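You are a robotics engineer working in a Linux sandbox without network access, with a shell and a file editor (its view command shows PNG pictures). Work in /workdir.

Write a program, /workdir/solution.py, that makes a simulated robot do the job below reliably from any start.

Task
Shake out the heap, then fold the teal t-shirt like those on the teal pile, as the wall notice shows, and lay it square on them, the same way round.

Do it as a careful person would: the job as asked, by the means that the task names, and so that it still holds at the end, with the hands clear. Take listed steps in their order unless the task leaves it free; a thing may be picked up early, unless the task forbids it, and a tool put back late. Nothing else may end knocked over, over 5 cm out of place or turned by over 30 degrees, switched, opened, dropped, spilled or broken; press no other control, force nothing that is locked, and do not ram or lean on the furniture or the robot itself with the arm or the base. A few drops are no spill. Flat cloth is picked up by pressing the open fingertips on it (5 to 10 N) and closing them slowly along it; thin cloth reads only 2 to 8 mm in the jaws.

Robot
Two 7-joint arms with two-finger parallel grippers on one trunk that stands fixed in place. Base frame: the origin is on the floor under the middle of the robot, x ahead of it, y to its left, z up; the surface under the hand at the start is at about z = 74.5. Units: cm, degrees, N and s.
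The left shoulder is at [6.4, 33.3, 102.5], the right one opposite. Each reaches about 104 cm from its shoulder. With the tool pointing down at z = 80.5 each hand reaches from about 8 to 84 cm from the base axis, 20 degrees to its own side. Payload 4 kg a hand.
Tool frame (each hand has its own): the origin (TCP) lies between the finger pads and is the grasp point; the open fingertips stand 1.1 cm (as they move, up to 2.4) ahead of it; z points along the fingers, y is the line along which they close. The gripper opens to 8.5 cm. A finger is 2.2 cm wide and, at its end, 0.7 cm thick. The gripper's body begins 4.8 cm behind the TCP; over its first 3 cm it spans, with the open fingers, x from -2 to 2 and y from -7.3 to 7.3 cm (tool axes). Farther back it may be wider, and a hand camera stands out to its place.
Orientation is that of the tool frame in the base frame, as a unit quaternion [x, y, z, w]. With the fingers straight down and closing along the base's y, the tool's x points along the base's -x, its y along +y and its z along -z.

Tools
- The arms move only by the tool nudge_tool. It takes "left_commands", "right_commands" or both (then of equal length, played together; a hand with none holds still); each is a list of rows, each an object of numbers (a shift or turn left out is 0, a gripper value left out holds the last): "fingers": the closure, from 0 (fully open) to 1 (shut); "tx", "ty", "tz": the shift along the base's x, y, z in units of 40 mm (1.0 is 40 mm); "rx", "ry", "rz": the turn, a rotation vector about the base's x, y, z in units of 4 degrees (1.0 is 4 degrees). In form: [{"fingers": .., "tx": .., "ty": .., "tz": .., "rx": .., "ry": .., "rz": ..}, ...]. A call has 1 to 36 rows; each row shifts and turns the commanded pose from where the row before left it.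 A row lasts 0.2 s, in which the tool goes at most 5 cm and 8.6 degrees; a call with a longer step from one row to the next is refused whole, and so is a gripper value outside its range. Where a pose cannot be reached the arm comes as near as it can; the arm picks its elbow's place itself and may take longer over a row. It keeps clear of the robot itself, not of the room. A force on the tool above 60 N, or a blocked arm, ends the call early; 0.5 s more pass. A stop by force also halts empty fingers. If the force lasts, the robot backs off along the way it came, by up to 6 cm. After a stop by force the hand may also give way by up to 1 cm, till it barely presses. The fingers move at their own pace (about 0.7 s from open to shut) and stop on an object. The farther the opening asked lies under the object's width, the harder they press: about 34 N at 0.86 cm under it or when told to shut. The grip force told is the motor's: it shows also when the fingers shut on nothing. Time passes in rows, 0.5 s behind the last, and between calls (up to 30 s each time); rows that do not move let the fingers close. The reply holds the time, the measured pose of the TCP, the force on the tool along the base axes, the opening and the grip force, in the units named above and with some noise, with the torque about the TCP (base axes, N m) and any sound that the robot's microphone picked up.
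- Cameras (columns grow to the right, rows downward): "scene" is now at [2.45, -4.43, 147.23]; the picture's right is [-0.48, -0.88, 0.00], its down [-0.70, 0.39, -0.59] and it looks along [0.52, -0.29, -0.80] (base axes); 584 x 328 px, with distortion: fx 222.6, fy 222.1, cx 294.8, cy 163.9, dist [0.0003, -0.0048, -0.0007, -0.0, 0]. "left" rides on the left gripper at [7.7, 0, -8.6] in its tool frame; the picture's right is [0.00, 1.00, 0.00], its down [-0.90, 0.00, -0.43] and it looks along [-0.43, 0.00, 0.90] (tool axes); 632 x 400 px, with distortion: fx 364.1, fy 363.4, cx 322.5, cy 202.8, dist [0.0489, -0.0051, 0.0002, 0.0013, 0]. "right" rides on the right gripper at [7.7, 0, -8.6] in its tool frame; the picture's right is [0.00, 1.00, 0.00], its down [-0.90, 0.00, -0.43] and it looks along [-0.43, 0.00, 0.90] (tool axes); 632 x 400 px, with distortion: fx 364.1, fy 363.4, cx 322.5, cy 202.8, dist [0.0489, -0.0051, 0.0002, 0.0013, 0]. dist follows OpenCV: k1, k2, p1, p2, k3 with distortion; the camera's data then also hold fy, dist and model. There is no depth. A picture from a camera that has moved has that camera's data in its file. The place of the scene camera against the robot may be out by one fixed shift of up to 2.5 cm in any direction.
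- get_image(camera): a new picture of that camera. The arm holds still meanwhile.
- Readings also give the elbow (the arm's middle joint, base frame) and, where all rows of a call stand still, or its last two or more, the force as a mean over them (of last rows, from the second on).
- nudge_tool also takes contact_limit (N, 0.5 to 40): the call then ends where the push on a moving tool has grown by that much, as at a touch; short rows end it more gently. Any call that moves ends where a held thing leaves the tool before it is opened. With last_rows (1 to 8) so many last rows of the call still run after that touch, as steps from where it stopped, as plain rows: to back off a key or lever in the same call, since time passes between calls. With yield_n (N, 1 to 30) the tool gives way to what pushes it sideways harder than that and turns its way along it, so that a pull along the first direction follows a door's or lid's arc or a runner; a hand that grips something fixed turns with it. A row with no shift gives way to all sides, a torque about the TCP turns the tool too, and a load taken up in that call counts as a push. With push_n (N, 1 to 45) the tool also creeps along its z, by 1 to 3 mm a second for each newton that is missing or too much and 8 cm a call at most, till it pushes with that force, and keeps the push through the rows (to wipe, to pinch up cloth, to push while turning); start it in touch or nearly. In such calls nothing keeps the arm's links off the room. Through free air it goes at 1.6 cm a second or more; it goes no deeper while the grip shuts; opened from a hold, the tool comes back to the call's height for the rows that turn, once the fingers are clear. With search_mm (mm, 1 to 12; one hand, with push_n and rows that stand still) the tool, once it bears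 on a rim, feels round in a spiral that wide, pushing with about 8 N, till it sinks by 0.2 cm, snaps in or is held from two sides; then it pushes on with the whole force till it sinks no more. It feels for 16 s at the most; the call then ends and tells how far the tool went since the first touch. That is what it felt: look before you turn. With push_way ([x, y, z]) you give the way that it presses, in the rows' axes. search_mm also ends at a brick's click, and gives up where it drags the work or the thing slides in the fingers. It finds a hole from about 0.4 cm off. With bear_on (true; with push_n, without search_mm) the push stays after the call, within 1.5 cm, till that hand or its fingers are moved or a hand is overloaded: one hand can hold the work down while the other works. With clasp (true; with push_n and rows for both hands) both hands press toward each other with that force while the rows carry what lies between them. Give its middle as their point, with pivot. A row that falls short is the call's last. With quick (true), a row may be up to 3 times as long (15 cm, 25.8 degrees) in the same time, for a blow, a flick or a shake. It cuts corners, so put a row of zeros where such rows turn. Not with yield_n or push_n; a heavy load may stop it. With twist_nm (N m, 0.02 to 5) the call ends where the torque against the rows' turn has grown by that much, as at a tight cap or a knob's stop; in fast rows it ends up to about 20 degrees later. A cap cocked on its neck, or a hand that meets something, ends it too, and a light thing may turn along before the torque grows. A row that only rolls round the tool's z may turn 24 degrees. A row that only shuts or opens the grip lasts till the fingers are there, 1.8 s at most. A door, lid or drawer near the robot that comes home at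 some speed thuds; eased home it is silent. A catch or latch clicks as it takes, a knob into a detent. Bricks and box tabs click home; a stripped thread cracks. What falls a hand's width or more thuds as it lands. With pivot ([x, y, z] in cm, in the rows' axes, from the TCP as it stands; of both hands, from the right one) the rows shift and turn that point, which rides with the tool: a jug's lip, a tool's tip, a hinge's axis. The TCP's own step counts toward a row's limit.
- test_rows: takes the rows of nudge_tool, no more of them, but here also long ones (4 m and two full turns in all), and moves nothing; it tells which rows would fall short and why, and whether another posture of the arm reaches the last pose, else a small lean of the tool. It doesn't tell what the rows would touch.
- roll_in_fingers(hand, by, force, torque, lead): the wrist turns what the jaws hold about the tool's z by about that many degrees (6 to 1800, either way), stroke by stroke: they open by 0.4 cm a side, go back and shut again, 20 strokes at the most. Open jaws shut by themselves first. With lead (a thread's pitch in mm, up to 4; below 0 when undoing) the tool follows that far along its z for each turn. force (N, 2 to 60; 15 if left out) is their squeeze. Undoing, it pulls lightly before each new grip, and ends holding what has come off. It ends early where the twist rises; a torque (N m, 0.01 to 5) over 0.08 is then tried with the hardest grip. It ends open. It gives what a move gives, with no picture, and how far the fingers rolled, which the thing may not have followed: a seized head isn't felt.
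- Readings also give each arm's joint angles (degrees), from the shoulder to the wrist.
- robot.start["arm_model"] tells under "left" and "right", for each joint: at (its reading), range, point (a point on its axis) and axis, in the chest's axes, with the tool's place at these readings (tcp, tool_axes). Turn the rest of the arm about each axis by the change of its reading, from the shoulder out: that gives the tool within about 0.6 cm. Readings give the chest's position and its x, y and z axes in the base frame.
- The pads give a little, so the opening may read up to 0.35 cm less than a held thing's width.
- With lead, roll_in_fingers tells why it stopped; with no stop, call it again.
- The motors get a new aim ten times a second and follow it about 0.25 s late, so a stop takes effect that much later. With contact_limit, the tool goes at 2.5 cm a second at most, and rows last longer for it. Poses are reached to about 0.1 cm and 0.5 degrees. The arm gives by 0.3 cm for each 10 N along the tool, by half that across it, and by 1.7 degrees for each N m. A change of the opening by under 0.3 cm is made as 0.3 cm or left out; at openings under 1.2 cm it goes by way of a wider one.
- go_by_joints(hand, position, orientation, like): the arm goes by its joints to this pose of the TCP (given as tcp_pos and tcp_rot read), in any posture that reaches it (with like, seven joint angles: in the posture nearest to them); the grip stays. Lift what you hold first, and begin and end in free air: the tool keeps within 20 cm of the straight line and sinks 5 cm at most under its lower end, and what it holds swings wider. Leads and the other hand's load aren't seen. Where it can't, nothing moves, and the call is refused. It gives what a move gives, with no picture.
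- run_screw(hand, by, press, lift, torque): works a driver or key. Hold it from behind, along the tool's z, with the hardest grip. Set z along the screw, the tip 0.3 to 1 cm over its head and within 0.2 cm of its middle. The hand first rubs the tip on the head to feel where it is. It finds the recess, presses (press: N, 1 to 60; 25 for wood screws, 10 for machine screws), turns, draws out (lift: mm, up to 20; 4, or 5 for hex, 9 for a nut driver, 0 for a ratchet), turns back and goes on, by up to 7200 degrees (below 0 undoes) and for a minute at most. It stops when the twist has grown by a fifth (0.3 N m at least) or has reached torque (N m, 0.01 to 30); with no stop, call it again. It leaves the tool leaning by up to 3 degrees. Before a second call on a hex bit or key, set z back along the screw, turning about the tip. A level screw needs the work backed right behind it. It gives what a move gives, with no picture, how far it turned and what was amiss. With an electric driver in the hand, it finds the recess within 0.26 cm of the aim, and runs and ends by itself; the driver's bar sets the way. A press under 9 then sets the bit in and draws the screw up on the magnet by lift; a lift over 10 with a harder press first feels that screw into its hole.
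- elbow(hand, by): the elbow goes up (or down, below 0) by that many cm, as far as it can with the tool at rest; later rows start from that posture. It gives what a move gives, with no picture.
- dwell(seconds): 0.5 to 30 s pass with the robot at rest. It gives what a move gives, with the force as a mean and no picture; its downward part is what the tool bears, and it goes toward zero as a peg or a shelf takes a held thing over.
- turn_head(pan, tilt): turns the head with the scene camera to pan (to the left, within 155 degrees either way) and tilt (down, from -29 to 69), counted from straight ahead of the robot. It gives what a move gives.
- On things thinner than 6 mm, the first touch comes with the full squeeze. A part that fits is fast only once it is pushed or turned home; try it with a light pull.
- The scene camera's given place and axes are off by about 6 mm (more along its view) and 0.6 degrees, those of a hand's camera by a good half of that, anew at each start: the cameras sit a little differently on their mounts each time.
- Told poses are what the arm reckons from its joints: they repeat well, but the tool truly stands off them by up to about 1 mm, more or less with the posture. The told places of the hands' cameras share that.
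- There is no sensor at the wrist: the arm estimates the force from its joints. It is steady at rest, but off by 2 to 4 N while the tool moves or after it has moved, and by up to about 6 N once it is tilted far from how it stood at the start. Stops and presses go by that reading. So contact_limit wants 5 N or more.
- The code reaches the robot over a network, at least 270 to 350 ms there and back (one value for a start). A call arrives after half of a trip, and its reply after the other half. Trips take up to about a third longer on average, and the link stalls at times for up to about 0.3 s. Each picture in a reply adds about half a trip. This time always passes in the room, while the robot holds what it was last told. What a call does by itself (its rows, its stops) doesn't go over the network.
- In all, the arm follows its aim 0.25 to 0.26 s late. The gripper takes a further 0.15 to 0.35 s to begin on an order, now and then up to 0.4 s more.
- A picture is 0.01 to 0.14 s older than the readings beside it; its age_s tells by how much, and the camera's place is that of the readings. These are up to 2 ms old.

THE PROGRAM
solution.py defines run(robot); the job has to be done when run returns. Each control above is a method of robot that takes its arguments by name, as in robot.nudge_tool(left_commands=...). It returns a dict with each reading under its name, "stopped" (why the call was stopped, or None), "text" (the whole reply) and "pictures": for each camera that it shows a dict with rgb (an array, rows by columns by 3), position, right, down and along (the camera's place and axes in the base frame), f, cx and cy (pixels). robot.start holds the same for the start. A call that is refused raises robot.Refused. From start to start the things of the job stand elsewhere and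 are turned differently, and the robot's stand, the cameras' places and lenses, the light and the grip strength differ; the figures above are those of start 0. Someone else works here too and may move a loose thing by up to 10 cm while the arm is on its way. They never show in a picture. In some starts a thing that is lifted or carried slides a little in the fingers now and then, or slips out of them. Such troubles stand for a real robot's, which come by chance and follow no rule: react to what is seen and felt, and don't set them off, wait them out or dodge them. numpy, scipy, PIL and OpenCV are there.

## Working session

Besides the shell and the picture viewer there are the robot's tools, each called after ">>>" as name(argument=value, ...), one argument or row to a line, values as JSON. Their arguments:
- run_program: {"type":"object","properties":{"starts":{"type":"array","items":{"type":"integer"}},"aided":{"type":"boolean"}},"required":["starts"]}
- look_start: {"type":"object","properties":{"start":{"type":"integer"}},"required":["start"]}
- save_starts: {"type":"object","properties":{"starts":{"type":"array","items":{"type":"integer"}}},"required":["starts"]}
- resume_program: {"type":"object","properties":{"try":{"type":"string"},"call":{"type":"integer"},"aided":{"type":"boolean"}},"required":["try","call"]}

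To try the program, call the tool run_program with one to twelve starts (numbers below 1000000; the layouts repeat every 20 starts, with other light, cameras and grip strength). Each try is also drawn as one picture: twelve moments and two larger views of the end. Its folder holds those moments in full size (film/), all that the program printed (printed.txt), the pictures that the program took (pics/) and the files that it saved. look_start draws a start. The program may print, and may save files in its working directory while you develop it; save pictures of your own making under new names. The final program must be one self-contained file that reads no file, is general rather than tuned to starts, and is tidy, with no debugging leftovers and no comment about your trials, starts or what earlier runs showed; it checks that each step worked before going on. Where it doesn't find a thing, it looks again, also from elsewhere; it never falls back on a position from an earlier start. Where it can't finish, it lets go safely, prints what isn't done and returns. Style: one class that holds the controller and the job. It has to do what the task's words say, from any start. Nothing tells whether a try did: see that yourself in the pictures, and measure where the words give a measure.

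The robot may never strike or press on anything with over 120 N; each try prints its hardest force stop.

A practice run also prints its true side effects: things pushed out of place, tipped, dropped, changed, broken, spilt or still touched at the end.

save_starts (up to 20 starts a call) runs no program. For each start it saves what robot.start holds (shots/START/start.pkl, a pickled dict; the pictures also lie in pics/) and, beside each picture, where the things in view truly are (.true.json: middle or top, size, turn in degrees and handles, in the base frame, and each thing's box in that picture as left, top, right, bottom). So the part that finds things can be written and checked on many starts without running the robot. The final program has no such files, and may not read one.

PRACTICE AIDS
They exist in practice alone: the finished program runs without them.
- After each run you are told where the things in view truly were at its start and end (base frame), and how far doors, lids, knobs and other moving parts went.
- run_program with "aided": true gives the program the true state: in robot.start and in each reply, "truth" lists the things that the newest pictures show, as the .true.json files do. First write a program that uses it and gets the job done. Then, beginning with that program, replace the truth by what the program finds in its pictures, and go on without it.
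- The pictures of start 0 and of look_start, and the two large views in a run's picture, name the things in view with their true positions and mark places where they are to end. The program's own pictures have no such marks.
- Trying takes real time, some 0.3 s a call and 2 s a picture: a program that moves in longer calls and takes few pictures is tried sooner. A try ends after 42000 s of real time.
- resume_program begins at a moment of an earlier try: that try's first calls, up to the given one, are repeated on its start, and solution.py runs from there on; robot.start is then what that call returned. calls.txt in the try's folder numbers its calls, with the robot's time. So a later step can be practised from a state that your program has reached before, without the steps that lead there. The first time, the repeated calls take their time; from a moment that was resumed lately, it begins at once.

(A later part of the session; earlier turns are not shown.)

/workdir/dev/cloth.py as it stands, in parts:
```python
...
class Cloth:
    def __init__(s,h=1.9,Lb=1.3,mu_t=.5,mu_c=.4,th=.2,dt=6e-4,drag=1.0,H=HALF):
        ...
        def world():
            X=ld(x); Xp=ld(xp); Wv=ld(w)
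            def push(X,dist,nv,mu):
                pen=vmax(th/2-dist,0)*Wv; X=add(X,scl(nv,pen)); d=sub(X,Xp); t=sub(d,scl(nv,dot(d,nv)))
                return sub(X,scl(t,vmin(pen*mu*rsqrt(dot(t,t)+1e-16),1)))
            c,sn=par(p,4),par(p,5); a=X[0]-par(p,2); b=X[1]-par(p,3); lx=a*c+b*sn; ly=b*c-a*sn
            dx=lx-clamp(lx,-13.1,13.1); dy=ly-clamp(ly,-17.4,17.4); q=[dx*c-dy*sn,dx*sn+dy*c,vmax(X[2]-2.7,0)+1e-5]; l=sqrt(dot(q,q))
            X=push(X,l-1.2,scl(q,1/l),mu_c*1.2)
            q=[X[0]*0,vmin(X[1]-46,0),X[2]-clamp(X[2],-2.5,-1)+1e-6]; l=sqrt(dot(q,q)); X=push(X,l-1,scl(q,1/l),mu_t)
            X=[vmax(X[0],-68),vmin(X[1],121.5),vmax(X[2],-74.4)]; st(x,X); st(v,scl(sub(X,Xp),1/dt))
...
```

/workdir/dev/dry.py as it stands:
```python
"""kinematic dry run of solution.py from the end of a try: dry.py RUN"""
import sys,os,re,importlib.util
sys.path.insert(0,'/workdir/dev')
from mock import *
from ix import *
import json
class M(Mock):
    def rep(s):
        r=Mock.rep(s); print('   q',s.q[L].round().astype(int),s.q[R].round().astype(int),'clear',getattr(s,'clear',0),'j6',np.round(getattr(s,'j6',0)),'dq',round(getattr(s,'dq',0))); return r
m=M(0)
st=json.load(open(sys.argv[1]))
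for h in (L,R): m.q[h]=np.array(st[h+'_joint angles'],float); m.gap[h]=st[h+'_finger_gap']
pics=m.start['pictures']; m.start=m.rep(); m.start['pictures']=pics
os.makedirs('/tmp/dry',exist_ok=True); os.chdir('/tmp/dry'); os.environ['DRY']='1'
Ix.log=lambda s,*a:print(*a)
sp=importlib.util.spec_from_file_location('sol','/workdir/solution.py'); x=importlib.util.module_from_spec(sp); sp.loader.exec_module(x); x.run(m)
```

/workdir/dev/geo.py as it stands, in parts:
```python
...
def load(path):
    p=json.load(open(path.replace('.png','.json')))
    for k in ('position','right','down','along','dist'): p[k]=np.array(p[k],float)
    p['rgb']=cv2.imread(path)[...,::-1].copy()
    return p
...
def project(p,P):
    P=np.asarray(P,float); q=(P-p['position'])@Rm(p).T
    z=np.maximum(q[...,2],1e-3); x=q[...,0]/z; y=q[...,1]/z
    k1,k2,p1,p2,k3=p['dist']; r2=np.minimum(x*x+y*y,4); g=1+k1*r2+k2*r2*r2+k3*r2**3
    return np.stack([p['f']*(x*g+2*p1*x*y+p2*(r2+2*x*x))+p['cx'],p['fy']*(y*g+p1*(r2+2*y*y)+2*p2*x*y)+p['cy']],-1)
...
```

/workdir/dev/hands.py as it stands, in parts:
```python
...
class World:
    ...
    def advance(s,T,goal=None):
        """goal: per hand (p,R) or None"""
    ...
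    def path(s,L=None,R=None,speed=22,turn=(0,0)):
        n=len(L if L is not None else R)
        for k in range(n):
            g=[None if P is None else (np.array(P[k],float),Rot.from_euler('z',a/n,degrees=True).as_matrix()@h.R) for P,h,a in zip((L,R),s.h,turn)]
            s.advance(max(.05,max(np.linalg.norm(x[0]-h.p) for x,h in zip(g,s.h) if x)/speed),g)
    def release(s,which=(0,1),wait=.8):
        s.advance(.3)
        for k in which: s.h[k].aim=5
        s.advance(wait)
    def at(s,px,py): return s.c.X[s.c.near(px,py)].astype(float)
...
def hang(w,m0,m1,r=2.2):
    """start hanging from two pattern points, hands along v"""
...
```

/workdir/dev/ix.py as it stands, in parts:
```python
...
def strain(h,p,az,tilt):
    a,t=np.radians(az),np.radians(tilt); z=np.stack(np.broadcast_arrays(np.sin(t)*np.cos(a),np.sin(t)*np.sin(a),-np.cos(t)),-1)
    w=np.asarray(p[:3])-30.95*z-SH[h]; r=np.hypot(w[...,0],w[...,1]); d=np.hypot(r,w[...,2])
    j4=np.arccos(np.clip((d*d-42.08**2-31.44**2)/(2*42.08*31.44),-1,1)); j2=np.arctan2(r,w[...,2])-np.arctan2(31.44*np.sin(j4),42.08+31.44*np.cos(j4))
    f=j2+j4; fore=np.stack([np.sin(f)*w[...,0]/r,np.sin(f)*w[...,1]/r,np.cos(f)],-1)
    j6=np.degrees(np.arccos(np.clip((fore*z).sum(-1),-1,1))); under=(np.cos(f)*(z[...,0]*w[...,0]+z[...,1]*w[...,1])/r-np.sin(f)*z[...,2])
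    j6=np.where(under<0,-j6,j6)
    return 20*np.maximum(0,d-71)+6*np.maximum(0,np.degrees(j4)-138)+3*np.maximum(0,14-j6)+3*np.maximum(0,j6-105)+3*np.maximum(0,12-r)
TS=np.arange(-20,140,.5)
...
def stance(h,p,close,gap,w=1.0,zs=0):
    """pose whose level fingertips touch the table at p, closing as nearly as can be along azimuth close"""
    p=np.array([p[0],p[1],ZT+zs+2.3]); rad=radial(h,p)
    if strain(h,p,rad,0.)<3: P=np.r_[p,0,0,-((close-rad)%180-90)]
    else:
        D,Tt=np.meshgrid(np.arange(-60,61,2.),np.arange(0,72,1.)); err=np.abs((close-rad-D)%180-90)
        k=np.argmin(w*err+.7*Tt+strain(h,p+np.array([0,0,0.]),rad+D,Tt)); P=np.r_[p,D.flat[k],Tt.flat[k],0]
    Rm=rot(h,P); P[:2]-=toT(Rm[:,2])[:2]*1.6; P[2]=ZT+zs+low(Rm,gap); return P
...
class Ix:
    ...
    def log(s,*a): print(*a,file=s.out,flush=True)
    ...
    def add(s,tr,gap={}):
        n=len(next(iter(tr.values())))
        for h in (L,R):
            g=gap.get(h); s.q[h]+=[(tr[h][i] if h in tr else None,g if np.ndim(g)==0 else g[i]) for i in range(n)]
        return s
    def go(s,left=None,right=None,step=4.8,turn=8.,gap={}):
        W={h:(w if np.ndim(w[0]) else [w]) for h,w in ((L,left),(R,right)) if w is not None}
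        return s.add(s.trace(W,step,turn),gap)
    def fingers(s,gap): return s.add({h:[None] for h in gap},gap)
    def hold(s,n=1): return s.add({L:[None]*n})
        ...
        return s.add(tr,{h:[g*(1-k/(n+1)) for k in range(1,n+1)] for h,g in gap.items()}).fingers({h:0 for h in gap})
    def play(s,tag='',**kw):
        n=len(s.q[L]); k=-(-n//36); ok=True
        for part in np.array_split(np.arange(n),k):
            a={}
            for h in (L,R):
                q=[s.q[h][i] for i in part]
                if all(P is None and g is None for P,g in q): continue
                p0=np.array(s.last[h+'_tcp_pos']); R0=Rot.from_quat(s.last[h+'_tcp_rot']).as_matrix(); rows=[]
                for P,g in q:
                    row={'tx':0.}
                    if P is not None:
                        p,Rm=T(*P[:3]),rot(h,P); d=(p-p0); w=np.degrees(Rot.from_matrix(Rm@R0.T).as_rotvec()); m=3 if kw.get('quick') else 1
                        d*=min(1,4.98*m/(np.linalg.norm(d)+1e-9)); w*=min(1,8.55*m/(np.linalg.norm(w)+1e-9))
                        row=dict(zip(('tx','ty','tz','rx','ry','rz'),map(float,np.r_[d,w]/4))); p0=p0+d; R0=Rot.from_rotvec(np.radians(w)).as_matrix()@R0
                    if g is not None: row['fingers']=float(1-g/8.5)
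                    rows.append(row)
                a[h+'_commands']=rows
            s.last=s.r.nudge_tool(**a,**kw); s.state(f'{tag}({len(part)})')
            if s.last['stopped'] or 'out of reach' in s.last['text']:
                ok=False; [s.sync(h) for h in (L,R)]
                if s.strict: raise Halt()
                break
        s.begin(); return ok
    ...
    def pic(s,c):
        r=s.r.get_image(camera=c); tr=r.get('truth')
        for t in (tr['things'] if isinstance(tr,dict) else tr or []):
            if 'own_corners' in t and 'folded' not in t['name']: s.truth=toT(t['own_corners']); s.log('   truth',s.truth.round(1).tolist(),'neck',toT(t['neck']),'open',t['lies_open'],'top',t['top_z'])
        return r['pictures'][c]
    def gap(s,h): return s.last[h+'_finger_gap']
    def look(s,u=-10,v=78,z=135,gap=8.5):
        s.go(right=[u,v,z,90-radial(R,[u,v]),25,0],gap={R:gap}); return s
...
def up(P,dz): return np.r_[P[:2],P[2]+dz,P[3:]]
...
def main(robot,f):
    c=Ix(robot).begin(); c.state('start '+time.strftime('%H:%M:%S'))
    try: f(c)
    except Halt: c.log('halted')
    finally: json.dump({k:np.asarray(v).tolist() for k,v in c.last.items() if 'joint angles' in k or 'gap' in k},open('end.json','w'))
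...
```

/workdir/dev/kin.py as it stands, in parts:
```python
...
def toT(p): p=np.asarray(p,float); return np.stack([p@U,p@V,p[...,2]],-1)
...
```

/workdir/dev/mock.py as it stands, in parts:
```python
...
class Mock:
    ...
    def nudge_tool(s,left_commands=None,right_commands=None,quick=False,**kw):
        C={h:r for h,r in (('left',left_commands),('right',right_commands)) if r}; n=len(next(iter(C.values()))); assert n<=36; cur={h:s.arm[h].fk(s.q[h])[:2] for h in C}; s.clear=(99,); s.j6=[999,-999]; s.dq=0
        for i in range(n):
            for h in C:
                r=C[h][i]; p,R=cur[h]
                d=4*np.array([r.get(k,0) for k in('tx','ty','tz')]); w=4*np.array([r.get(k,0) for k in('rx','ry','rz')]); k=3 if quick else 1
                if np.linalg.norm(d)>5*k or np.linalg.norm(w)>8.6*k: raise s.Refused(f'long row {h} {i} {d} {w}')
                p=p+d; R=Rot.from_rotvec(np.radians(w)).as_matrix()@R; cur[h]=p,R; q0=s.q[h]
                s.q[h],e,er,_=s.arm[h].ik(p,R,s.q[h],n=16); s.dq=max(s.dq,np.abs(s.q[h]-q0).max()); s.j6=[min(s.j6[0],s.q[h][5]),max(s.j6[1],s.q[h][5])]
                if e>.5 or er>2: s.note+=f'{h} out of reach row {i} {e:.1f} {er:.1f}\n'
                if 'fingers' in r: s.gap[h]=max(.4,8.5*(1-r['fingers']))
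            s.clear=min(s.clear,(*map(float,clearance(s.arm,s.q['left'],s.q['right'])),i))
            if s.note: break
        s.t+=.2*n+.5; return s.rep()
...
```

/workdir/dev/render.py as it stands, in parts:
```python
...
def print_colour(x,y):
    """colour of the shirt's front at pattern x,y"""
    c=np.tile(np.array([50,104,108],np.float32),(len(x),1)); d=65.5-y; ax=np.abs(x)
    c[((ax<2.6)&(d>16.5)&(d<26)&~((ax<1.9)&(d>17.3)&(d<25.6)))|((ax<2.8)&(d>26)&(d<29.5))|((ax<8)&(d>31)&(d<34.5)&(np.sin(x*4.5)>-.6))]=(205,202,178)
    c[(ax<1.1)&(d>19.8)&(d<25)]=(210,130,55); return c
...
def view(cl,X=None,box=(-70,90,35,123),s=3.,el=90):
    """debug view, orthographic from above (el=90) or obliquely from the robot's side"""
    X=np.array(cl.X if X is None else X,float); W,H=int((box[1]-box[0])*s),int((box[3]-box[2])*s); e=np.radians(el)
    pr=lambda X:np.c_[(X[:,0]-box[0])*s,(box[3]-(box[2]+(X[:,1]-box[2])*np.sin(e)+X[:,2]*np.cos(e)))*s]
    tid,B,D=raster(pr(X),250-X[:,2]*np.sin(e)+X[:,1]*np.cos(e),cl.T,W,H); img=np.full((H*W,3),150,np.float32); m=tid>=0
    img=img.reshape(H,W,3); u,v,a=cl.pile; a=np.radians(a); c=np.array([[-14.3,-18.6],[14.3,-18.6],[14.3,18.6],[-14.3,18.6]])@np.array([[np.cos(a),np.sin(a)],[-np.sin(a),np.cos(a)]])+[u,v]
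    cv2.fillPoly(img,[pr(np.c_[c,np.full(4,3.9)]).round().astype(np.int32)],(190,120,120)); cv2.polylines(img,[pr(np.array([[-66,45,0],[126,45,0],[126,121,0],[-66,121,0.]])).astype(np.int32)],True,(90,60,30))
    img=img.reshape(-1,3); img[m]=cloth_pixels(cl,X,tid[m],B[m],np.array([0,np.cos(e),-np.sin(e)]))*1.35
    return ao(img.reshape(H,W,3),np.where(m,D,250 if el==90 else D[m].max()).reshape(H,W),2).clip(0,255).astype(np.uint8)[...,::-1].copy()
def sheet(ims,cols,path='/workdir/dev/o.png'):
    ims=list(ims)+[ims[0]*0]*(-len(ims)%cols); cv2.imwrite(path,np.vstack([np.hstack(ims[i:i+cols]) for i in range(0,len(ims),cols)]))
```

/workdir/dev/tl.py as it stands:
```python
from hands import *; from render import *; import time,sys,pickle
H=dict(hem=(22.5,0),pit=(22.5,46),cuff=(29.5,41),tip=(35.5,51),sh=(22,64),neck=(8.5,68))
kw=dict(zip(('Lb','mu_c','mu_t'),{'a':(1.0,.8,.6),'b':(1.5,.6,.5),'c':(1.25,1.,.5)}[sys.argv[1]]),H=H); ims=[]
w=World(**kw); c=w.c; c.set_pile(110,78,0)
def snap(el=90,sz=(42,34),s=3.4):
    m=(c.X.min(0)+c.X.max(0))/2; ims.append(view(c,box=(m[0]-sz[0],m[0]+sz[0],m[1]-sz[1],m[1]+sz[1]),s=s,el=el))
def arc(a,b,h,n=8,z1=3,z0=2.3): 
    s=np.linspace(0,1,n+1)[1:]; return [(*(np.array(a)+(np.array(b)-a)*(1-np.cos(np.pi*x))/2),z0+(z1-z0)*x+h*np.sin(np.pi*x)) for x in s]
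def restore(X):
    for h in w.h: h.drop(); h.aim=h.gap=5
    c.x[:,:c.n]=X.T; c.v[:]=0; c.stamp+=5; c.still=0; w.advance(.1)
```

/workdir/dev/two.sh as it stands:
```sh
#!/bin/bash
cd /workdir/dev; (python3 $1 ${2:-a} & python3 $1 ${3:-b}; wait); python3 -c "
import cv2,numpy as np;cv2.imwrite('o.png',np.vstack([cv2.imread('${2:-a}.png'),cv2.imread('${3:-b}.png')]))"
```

View /workdir/dev/o.png

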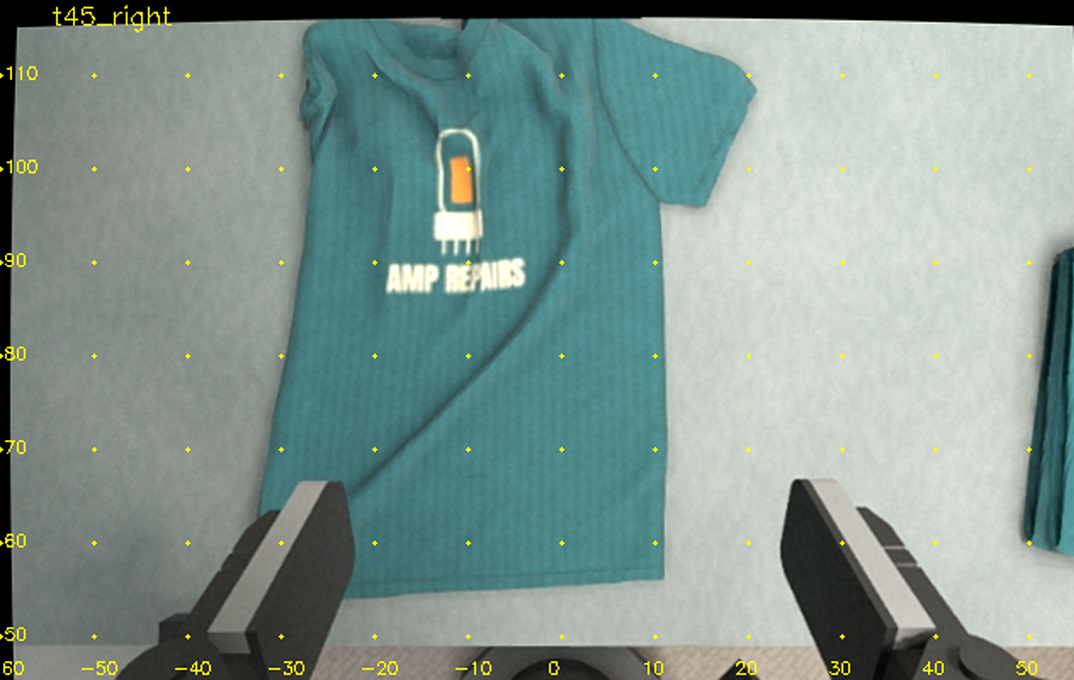

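```bash
cd /workdir
sed -i 's/np.degrees(j4)-138/np.degrees(j4)-141/; s/np.maximum(0,14-j6)/np.maximum(0,10-j6)/; s/np.maximum(0,d-71)/np.maximum(0,d-71.5)/' dev/ix.py
python3 - <<'EOF'
s=open('/workdir/dev/ix.py').read()
s=s.replace("    def play(s,","""    def shut(s,hands,n=4):
        tr={h:[s.P[h]+[0,0,.05*k,0,0,0] for k in range(1,n+1)] for h in hands}
        for h in hands: s.P[h]=tr[h][-1]
        return s.add(tr,{h:0 for h in hands})
    def play(s,""")
open('/workdir/dev/ix.py','w').write(s)
EOF
cat > solution.py <<'EOF'
import sys; sys.path.insert(0,'/workdir/dev')
from ix import *
def job(c):
    S=stance(R,(9.6,57.6),135,4.5); c.log(S)
    c.go(right=[up(S,8),up(S,2)],gap={R:4.5}).go(right=up(S,-.2),step=1.5).play('down')
    c.shut([R],5).go(right=up(S,4)).play('pinch'); c.pic(R)
    if c.gap(R)<.15: return
    c.go(left=[[-16,55,108,0,40,0],[5,56,135,0,70,0],[21,57,145,0,90,0]],right=[[15,76,108,15,30,20],[24,92,135,30,70,0],[22,98.5,145,33,100,0]]).hold(2).play('lift'); c.pic('scene')
    c.go(left=[[17,57,138,0,80],[-35,57,86,0,20],[-44,57,79,0,20]],right=[[17,98.5,138,30,90],[-35,98.5,86,5,40],[-44,98.5,79,0,40]]).play('lay')
    c.fingers({L:4,R:4}).go(left=[[-45,54,86],[-48,40,98]],right=[[-42,96,88],[-35,90,102]]).look(-8,80,138).play('look'); c.pic(R); c.pic('scene')
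def run(robot): main(robot,job)
EOF
python3 dev/dry.py runs/012_start0/end.json
```

```text
   q [ 59  61  37  68 -47  45  29] [ -8  20  18  36   2 101 -19] clear 0 j6 0 dq 0
[0.0|0] start 10:17:28 L[-30.9  53.   79. ] F[0 0 0] g0.53 R[  0.   75.9 132. ] F[0 0 0] g8.47
[ 9.6 57.6 76.7  0.   0.  63.6]
   q [ 59  61  37  68 -47  45  29] [-21  33   9 131 -17  16 -45] clear (38.7, 0.9, 0.5, 0) j6 [16. 93.] dq 15
[3.9|0] down(15) L[-30.9  53.   79. ] F[0 0 0] g0.53 R[ 9.6 57.6 76.5] F[0 0 0] g4.50
   q [ 59  61  37  68 -47  45  29] [-19  26  12 130 -12  25 -49] clear (39.7, 1.1, 0.5, 5) j6 [16. 25.] dq 8
[6.0|0] pinch(6) L[-30.9  53.   79. ] F[0 0 0] g0.53 R[ 9.6 57.6 80.7] F[0 0 0] g0.40
   q [ 79  44   6  29 -14  11  10] [-67  24   3  62 -91  55  86] clear (11.1, 2.9, 1.2, 18) j6 [11. 57.] dq 11
[11.6|0] lift(21) L[ 21.  57. 145.] F[0 0 0] g0.53 R[ 22.   98.5 145. ] F[0 0 0] g0.40
   q [35 65  7 47 -9 48  5] [  1  81  22  29 -37  23  17] clear (11.4, 2.9, 1.2, 0) j6 [18. 53.] dq 12
[17.0|1] lay(20) L[-44.  57.  79.] F[0 0 0] g0.53 R[-44.   98.5  79. ] F[0 0 0] g0.40
   q [28 32  4 78 -3 50  3] [  6  24  29  29   7  91 -25] clear (30.5, 2.4, 1.5, 0) j6 [19. 91.] dq 12
[21.3|1] look(17) L[-48.  40.  98.] F[0 0 0] g4.00 R[ -8.  80. 138.] F[0 0 0] g8.50
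```

```bash
cd /workdir; sed -i 's/s.q\[h\],n=16)/s.q[h],n=12,up=0)/' dev/mock.py; sed -i 's/\[24,92,135,30,70,0\],\[22,98.5,145,33,100,0\]/[25,92,135,42,70,0],[22,98.5,145,45,95,0]/; s/\[17,98.5,138,30,90\]/[17,98.5,138,42,88]/' solution.py; python3 dev/dry.py runs/012_start0/end.json
```

```text
   q [ 59  61  37  68 -47  45  29] [ -8  20  18  36   2 101 -19] clear 0 j6 0 dq 0
[0.0|0] start 10:17:42 L[-30.9  53.   79. ] F[0 0 0] g0.53 R[  0.   75.9 132. ] F[0 0 0] g8.47
[ 9.6 57.6 76.7  0.   0.  63.6]
   q [ 59  61  37  68 -47  45  29] [-19  33  11 132 -22  17 -40] clear (38.6, 0.9, 0.5, 0) j6 [17. 93.] dq 15
[3.9|0] down(15) L[-30.9  53.   79. ] F[0 0 0] g0.53 R[ 9.6 57.6 76.5] F[0 0 0] g4.50
   q [ 59  61  37  68 -47  45  29] [-14  27  18 130 -18  26 -43] clear (38.9, 1.1, 0.5, 5) j6 [17. 26.] dq 8
[6.0|0] pinch(6) L[-30.9  53.   79. ] F[0 0 0] g0.53 R[ 9.6 57.6 80.7] F[0 0 0] g0.40
   q [ 85  45  29  29 -54  14  31] [-67  33  11  47 -96  73  80] clear (12.7, 2.9, 0.9, 18) j6 [14. 77.] dq 12
[11.6|0] lift(21) L[ 21.  57. 145.] F[0 0 0] g0.53 R[ 22.   98.5 145. ] F[0 0 0] g0.40
   q [ 46  69  41  48 -47  55  21] [  4  82  37  30 -57  26  24] clear (11.8, 2.9, 0.9, 0) j6 [22. 72.] dq 12
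[17.0|0] lay(20) L[-44.  57.  79.] F[0 0 0] g0.53 R[-44.   98.5  79. ] F[0 0 0] g0.40
   q [ 53  38  49  79 -38  57  27] [ 18  28  72  30 -24  93 -16] clear (29.2, 2.3, 1.4, 0) j6 [25. 93.] dq 11
[21.3|1] look(17) L[-48.  40.  98.] F[0 0 0] g4.00 R[ -8.  80. 138.] F[0 0 0] g8.50
```

```bash
cd /workdir; python3 - <<'EOF'
s=open('/workdir/dev/ix.py').read()
s=s.replace("""g{r[h+'_finger_gap']:.2f}\"""","""g{r[h+'_finger_gap']:.2f} q{','.join(str(round(x)) for x in r[h+'_joint angles'])}\"""")
open('/workdir/dev/ix.py','w').write(s)
EOF
python3 dev/dry.py runs/012_start0/end.json | tail -1
```

```text
[21.3|1] look(17) L[-48.  40.  98.] F[0 0 0] g4.00 q53,38,49,79,-38,57,27 R[ -8.  80. 138.] F[0 0 0] g8.50 q18,28,72,30,-24,93,-16
```

>>> resume_program(
  try="012_start0",
  call=27,
  aided=true,
)

```text
start 0: the program ran to its end; ended at 130 s after 9 calls; force stops 0; side effects: none; picture: runs/013_start0/film.png
truly, at the start (base frame, cm): teal t-shirt middle [60.8, -42.1, 78.9], its own corners (two of the hem, then the upper outer ends) [[53.6, -36.0, 74.9], [62.9, -41.5, 74.7], [46.3, -45.3, 75.7], [60.2, -33.0, 74.6]], the middle of its top edge [66.3, -52.1, 75.0], 12% lying open
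truly, at the end (base frame, cm): teal t-shirt middle [67.3, -46.3, 75.1], its own corners (two of the hem, then the upper outer ends) [[72.7, -6.7, 75.1], [102.2, -39.5, 76.2], [77.6, -68.8, 74.6], [33.6, -40.0, 77.3]], the middle of its top edge [47.0, -69.7, 74.7], 84% lying open
```

```bash
cd /workdir/dev; python3 tv.py 013
```

```text
[103.9|0] start 10:33:59 L[-30.9  53.   79. ] F[0 0 2] g0.53 q59,61,37,68,-47,45,29 R[  0.1  76.  132. ] F[-2  1  1] g8.47 q-8,20,18,36,2,101,-19
[ 9.6 57.6 76.7  0.   0.  63.6]
[107.8|116] down(15) L[-30.9  53.   79. ] F[0 0 2] g0.53 q59,61,37,67,-47,45,29 R[ 9.5 57.7 76.8] F[ 0  1 12] g4.60 q-19,33,12,131,-21,18,-41
[110.1|183] pinch(6) L[-30.9  53.   79. ] F[0 1 1] g0.53 q59,61,37,67,-47,45,29 R[ 9.7 57.4 80.3] F[0 1 0] g0.36 q-14,27,17,130,-18,25,-44
   truth [[-31.1, 53.0, 78.1], [9.8, 57.3, 78.2], [19.6, 110.2, 74.8], [-17.5, 103.4, 74.9]] neck [-13.4 112.9  74.7] open 0.75 top 80.1
[116.6|386] lift(21) L[ 20.9  57.  145. ] F[-1  4  2] g0.55 q84,44,27,30,-51,14,30 R[ 22.   98.5 144.9] F[-5  1  1] g0.36 q-75,33,-8,46,-84,67,80
   truth [[21.1, 57.8, 144.9], [20.6, 100.2, 145.2], [21.4, 104.4, 92.7], [25.4, 59.0, 93.4]] neck [20.6 81.  82. ] open 0.1 top 147.2
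[122.9|566] lay(20) L[-43.9  57.1  79. ] F[0 2 2] g0.53 q46,68,40,48,-46,54,21 R[-44.   98.5  79.1] F[-4  1  0] g0.36 q3,81,29,29,-47,24,21
[128.6|641] look(17) L[-48.1  40.   98.1] F[1 1 2] g4.04 q53,38,48,80,-38,57,27 R[ -8.   80.  137.9] F[-3  1  2] g8.52 q16,26,59,30,-13,91,-19
   truth [[-46.7, 56.1, 75.1], [-44.3, 100.2, 76.2], [-6.2, 103.5, 74.6], [4.5, 52.0, 77.3]] neck [16.1 82.5 74.7] open 0.84 top 78.1
   truth [[-46.7, 56.1, 75.1], [-44.3, 100.2, 76.2], [-6.2, 103.5, 74.6], [4.5, 52.0, 77.3]] neck [16.1 82.5 74.7] open 0.84 top 78.1

36 129.6 s get_image
['049_right', '052_scene', '056_right', '057_scene']
```

View /workdir/dev/o.png

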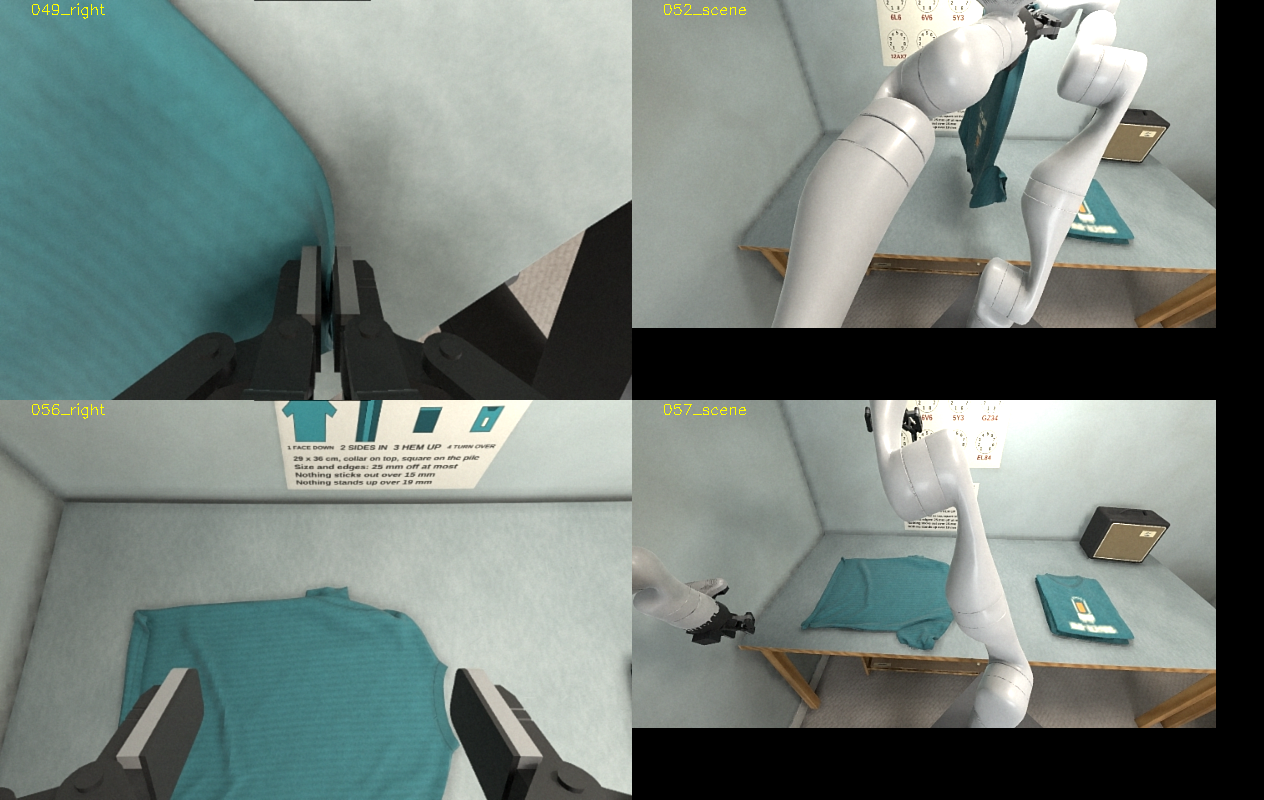

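```bash
cd /workdir/dev; q=1 box=-60,45,44,112 python3 tv.py 013 t56 t57; python3 -c "
import cv2,numpy as np; a=cv2.imread('o.png'); b=cv2.imread('/workdir/runs/013_start0/film.png'); print(b.shape); cv2.imwrite('o.png',np.vstack([a,b[:600,:1264]]))"
```

```text
36 129.6 s get_image
['049_right', '052_scene', '056_right', '057_scene']
(1000, 1280, 3)
```

View /workdir/dev/o.png

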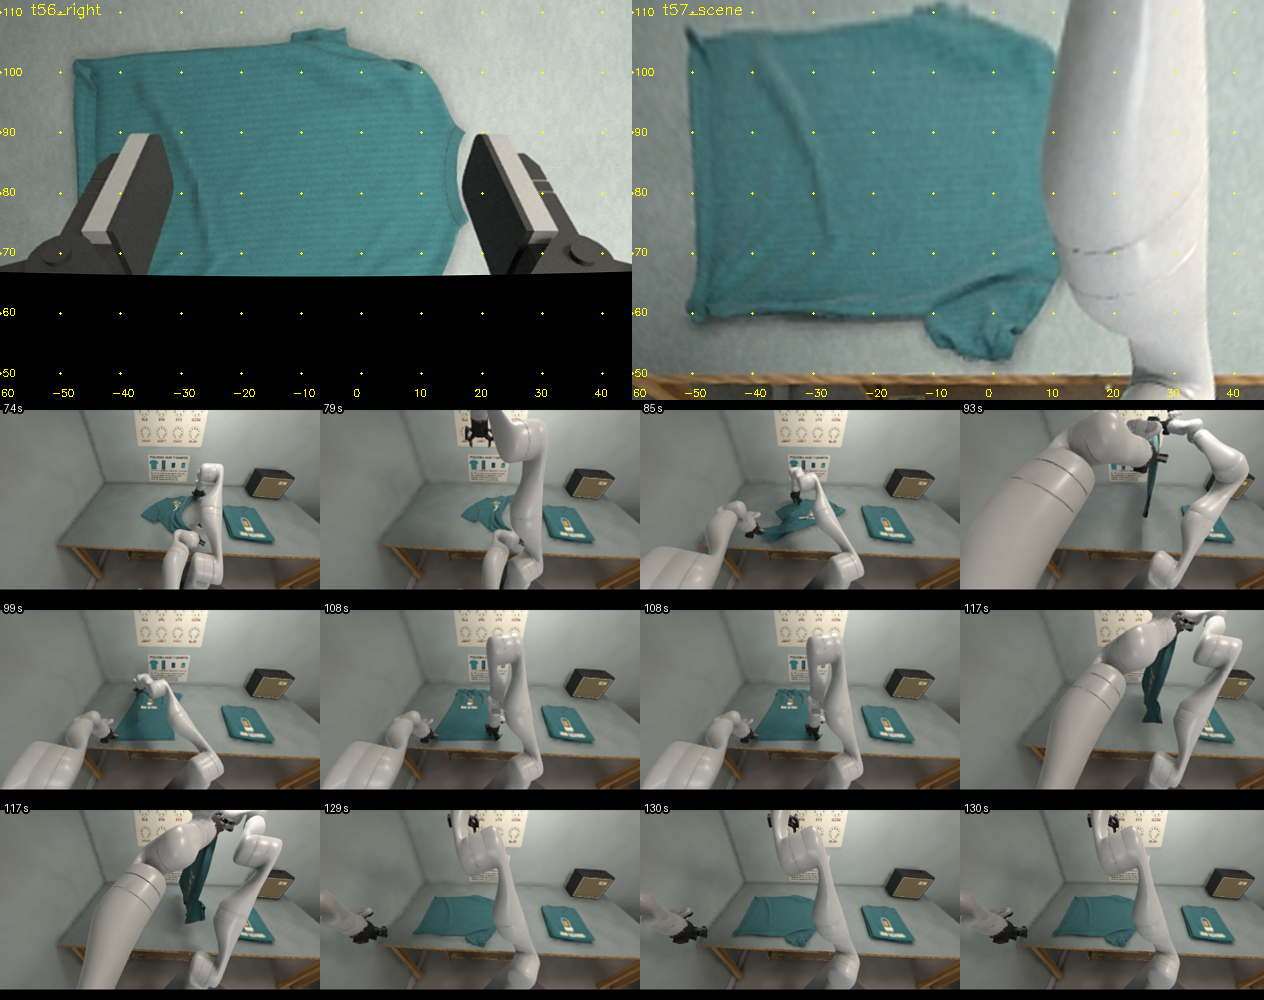

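```bash
cd /workdir/dev
python3 - <<'EOF'
import sys,json,glob; sys.path.insert(0,'/workdir/dev')
from ix import *
for n in range(20):
    st=pickle.load(open(f'/workdir/shots/{n}/start.pkl','rb')); o=[]
    for cam in ('scene','left','right'):
        p=st['pictures'][cam]; p={k:(np.array(v) if k in('position','right','down','along','dist','rgb') else v) for k,v in p.items()}
        vv,uu=np.meshgrid(np.arange(70,30,-.2),np.arange(-50,70,.5),indexing='ij'); uv=project(p,uu[...,None]*U+vv[...,None]*V+74.5*Z).astype(np.float32)
        b=cv2.remap(p['rgb'],uv[...,0],uv[...,1],cv2.INTER_LINEAR).astype(float); w=np.log(b[...,0]+6)-np.log(b[...,2]+6); m=(w>.45)&(b[...,0]>50)
        k=m.argmax(0); ok=m.any(0)&(b[np.maximum(k-8,0),np.arange(len(k))].min(1)>60)
        if ok.sum()>20:
            u,v=uu[0][ok],vv[k[ok],0]; g=np.abs(v-np.median(v))<2.5; a=np.polyfit(u[g],v[g],1); o.append(f'{cam} v0={a[1]:.1f} ang={np.degrees(a[0]):.1f} n={g.sum()}')
    print(n,np.array(st['chest position']),toT(st['right_tcp_pos']),o)
EOF
```

```text
0 [  0.    0.  102.5] [ 14.3  72.9 107.8] ['scene v0=49.4 ang=-0.2 n=191', 'left v0=47.9 ang=-0.3 n=95']
1 [ -0.    0.  102.5] [  4.   62.6 109.7] ['scene v0=49.7 ang=-0.7 n=208', 'left v0=48.4 ang=0.0 n=107']
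2 [ -0.   -0.  102.5] [  7.8  45.3 104.3] ['scene v0=48.7 ang=-0.3 n=146', 'left v0=48.6 ang=0.0 n=73', 'right v0=48.5 ang=-0.4 n=88']
3 [ -0.   -0.  102.5] [  2.2  59.7 109.5] ['scene v0=48.3 ang=0.1 n=207', 'left v0=48.2 ang=0.3 n=72']
4 [ -0.    0.  102.5] [  2.6  75.2 103.7] ['scene v0=50.2 ang=0.2 n=208', 'left v0=49.0 ang=0.4 n=73']
5 [  0.   -0.  102.5] [ 10.2  65.5 103.4] ['scene v0=48.8 ang=0.4 n=204', 'left v0=48.4 ang=0.0 n=120']
6 [ -0.   -0.  102.5] [  3.5  62.6 113. ] ['scene v0=50.2 ang=0.2 n=208', 'left v0=48.1 ang=-0.2 n=96']
7 [ -0.    0.  102.5] [  7.4  67.1 113.1] ['scene v0=46.7 ang=-0.1 n=207', 'left v0=49.0 ang=0.5 n=72']
8 [ -0.    0.  102.5] [ 12.5  69.8 107.4] ['scene v0=47.6 ang=0.2 n=175', 'left v0=49.0 ang=0.3 n=98']
9 [  0.   -0.  102.5] [ 11.8  65.6 102.5] ['scene v0=47.5 ang=-0.3 n=196', 'left v0=48.3 ang=-0.1 n=96']
10 [ -0.   -0.  102.5] [ 11.7  58.7 110.8] ['scene v0=49.5 ang=-0.7 n=192', 'left v0=47.8 ang=-0.1 n=109']
11 [ -0.   -0.  102.5] [  2.1  61.9 105.2] ['scene v0=47.0 ang=-0.0 n=209', 'left v0=48.6 ang=-0.0 n=120']
12 [ -0.    0.  102.5] [ 12.9  67.9 104.2] ['scene v0=46.6 ang=0.2 n=187', 'left v0=48.4 ang=-0.0 n=93']
13 [  0.   -0.  102.5] [  5.5  66.6 109.2] ['scene v0=48.7 ang=0.0 n=208', 'left v0=48.8 ang=0.3 n=104']
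14 [ -0.    0.  102.5] [ 13.3  62.8 107.9] ['scene v0=47.1 ang=0.2 n=202', 'left v0=48.2 ang=0.1 n=72']
15 [ -0.   -0.  102.5] [  1.9  62.7 107.8] ['scene v0=47.6 ang=-0.0 n=201', 'left v0=48.0 ang=-0.3 n=119']
16 [ -0.   -0.  102.5] [  9.2  62.  113. ] ['scene v0=49.8 ang=-0.0 n=203', 'left v0=48.2 ang=0.0 n=107']
17 [  0.   -0.  102.5] [  2.5  62.6 109.4] ['scene v0=50.2 ang=-0.1 n=188', 'left v0=48.2 ang=0.0 n=98']
18 [  0.   -0.  102.5] [  2.1  63.  111. ] ['scene v0=46.8 ang=0.4 n=200', 'left v0=47.8 ang=-0.3 n=107']
19 [  0.    0.  102.5] [  1.9  62.7 106.2] ['scene v0=47.3 ang=-0.8 n=188', 'left v0=48.8 ang=0.2 n=99']
```

```bash
cd /workdir/dev; sed -i 's/vmin(X\[1\]-46,0)/vmin(X[1]-49.4,0)/' cloth.py; sed -i 's/\[-66,45,0\],\[126,45,0\]/[-66,48.4,0],[126,48.4,0]/; s/d=65.5-y/d=67-y/' render.py
sed -i 's/^H=dict.*/H=dict(hem=(22.4,0),pit=(22.6,40),cuff=(26.2,37.3),tip=(35.4,48),sh=(20.5,60.6),neck=(7.8,67))/' tl.py
sed -i "s/{'a':(1.0,.8,.6),'b':(1.5,.6,.5),'c':(1.25,1.,.5)}/{'a':(1.1,.8,.6),'b':(1.6,.6,.45),'c':(2.0,.8,.5)}/" tl.py
cat >> tl.py <<'EOF'
from scipy.ndimage import uniform_filter1d
def rows(A,B,tail=.85,cb=None):
    """A,B: TCP places per 0.2 s row, played with the arm's lag"""
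    n=len(A if A is not None else B); t=np.arange(0,n*.2+tail,.04); P=[]
    for h,X in zip(w.h,(A,B)):
        if X is None: P.append(None); continue
        X=np.vstack([h.p,X]); P.append(uniform_filter1d(np.stack([np.interp(t-.25,np.arange(n+1)*.2,X[:,k]) for k in range(3)],1),7,axis=0,mode='nearest'))
    for i in range(len(t)):
        w.advance(.04,[None if p is None else (p[i],h.R) for p,h in zip(P,w.h)])
        if cb: cb(t[i])
def poly(A,B,step=4.8):
    W=[np.vstack([h.p,X]) if X is not None else None for h,X in zip(w.h,(A,B))]
    c_=np.r_[0,np.cumsum(np.max([np.linalg.norm(np.diff(X,axis=0),axis=1) for X in W if X is not None],0)+1e-6)]; t=np.linspace(0,c_[-1],int(np.ceil(c_[-1]/step))+1)[1:]
    return [None if X is None else np.stack([np.interp(t,c_,X[:,k]) for k in range(3)],1) for X in W]
def hang_u(m0,m1,p0,p1):
    D=hang(w,m0,m1); X=c.X.copy(); o=w.h[0].p.copy(); Rz=Rot.from_euler('z',-90,degrees=True)
    c.x[:,:c.n]=(Rz.apply(X-o)+p0).T
    for h in w.h: h.p=Rz.apply(h.p-o)+p0; h.R=Rz.as_matrix()@h.R
    rows(*poly([p0],[p1])); w.advance(1)
EOF
cat > t11.py <<'EOF'
from tl import *
def snap(el=90): ims.append(view(c,box=(-52,38,30,122),s=3.4,el=el))
for hold,st in (((-27.5,53),4.8),((-27.5,53),8),((-33,48),8)):
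    dx=-hold[0]-21; uR=-40+hold[1]-1.5-1
    hang_u((-21,1.5),hold,(-40,60,56),(uR,68,56+dx+3)); X=c.X; print('low',X[:,2].min().round(1),w.at(22,0).round(1),w.at(35,48).round(1))
    k=int(round(20/st)); A=np.linspace((-40,60,56),(-40,80,52),k+1)[1:]; B=np.linspace((uR,68,59+dx),(uR,93,55+dx),k+1)[1:]
    n=int(round(66/st)); A2=np.array([np.interp(np.linspace(0,1,n+1)[1:],[0,.15,.9,1],x) for x in ((-40,)*4,(80,79,48,42),(52,42,7,4))]).T; B2=np.array([np.interp(np.linspace(0,1,n+1)[1:],[0,.15,.9,1],x) for x in ((uR,)*4,(93,88,48-dx,42-dx),(55+dx,42+dx,7,4))]).T
    tr=[]; rows(np.vstack([A,A2]),np.vstack([B,B2]),cb=lambda t:tr.append(np.r_[t,w.at(22,0)[1:],w.at(35,48)[1:]])); tr=np.array(tr); print(sys.argv[1],st,'max v',tr[:,1].max().round(1),tr[:,3].max().round(1),'end',tr[-1].round(1)); snap()
    rows(*poly([(-40,48,6),(-40,55,6),(-40,57,3.5)],[(uR,48,11),(uR,57,9),(uR,57+dx,3.5)],3)); w.release(); snap()
sheet(ims,6,sys.argv[1]+'.png')
EOF
time ./two.sh t11.py
```

```text
low 8.1 [-39.7  60.5  12.5] [ 4.1 65.7 16.7]
a 4.8 max v 84.4 95.2 end [ 4.4 83.6  0.1 81.5  0.3]
low 7.4 [-39.7  60.5  12.5] [ 3.8 68.5 16.8]
a 8 max v 81.3 94.0 end [ 2.8 81.3  0.1 80.9  0.8]
low 12.4 [-38.8  60.6  12.5] [-1.2 67.1 29.3]
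a 8 max v 79.0 97.1 end [ 2.8 76.1  0.1 68.   9.2]
low 7.9 [-39.7  60.9  12.5] [ 4.2 66.4 17. ]
b 4.8 max v 85.1 94.4 end [ 4.4 83.5  0.1 80.1  1.6]
low 7.9 [-39.7  60.9  12.5] [ 4.2 66.4 17. ]
b 8 max v 83.4 94.8 end [ 2.8 83.4  0.1 77.7  2.5]
low 12.3 [-40.2  60.7  12.5] [-4.  69.5 25.1]
b 8 max v 78.7 95.4 end [ 2.8 76.   0.1 65.2  4.7]
real	1m13.535s
user	2m16.252s
sys	0m0.488s
```

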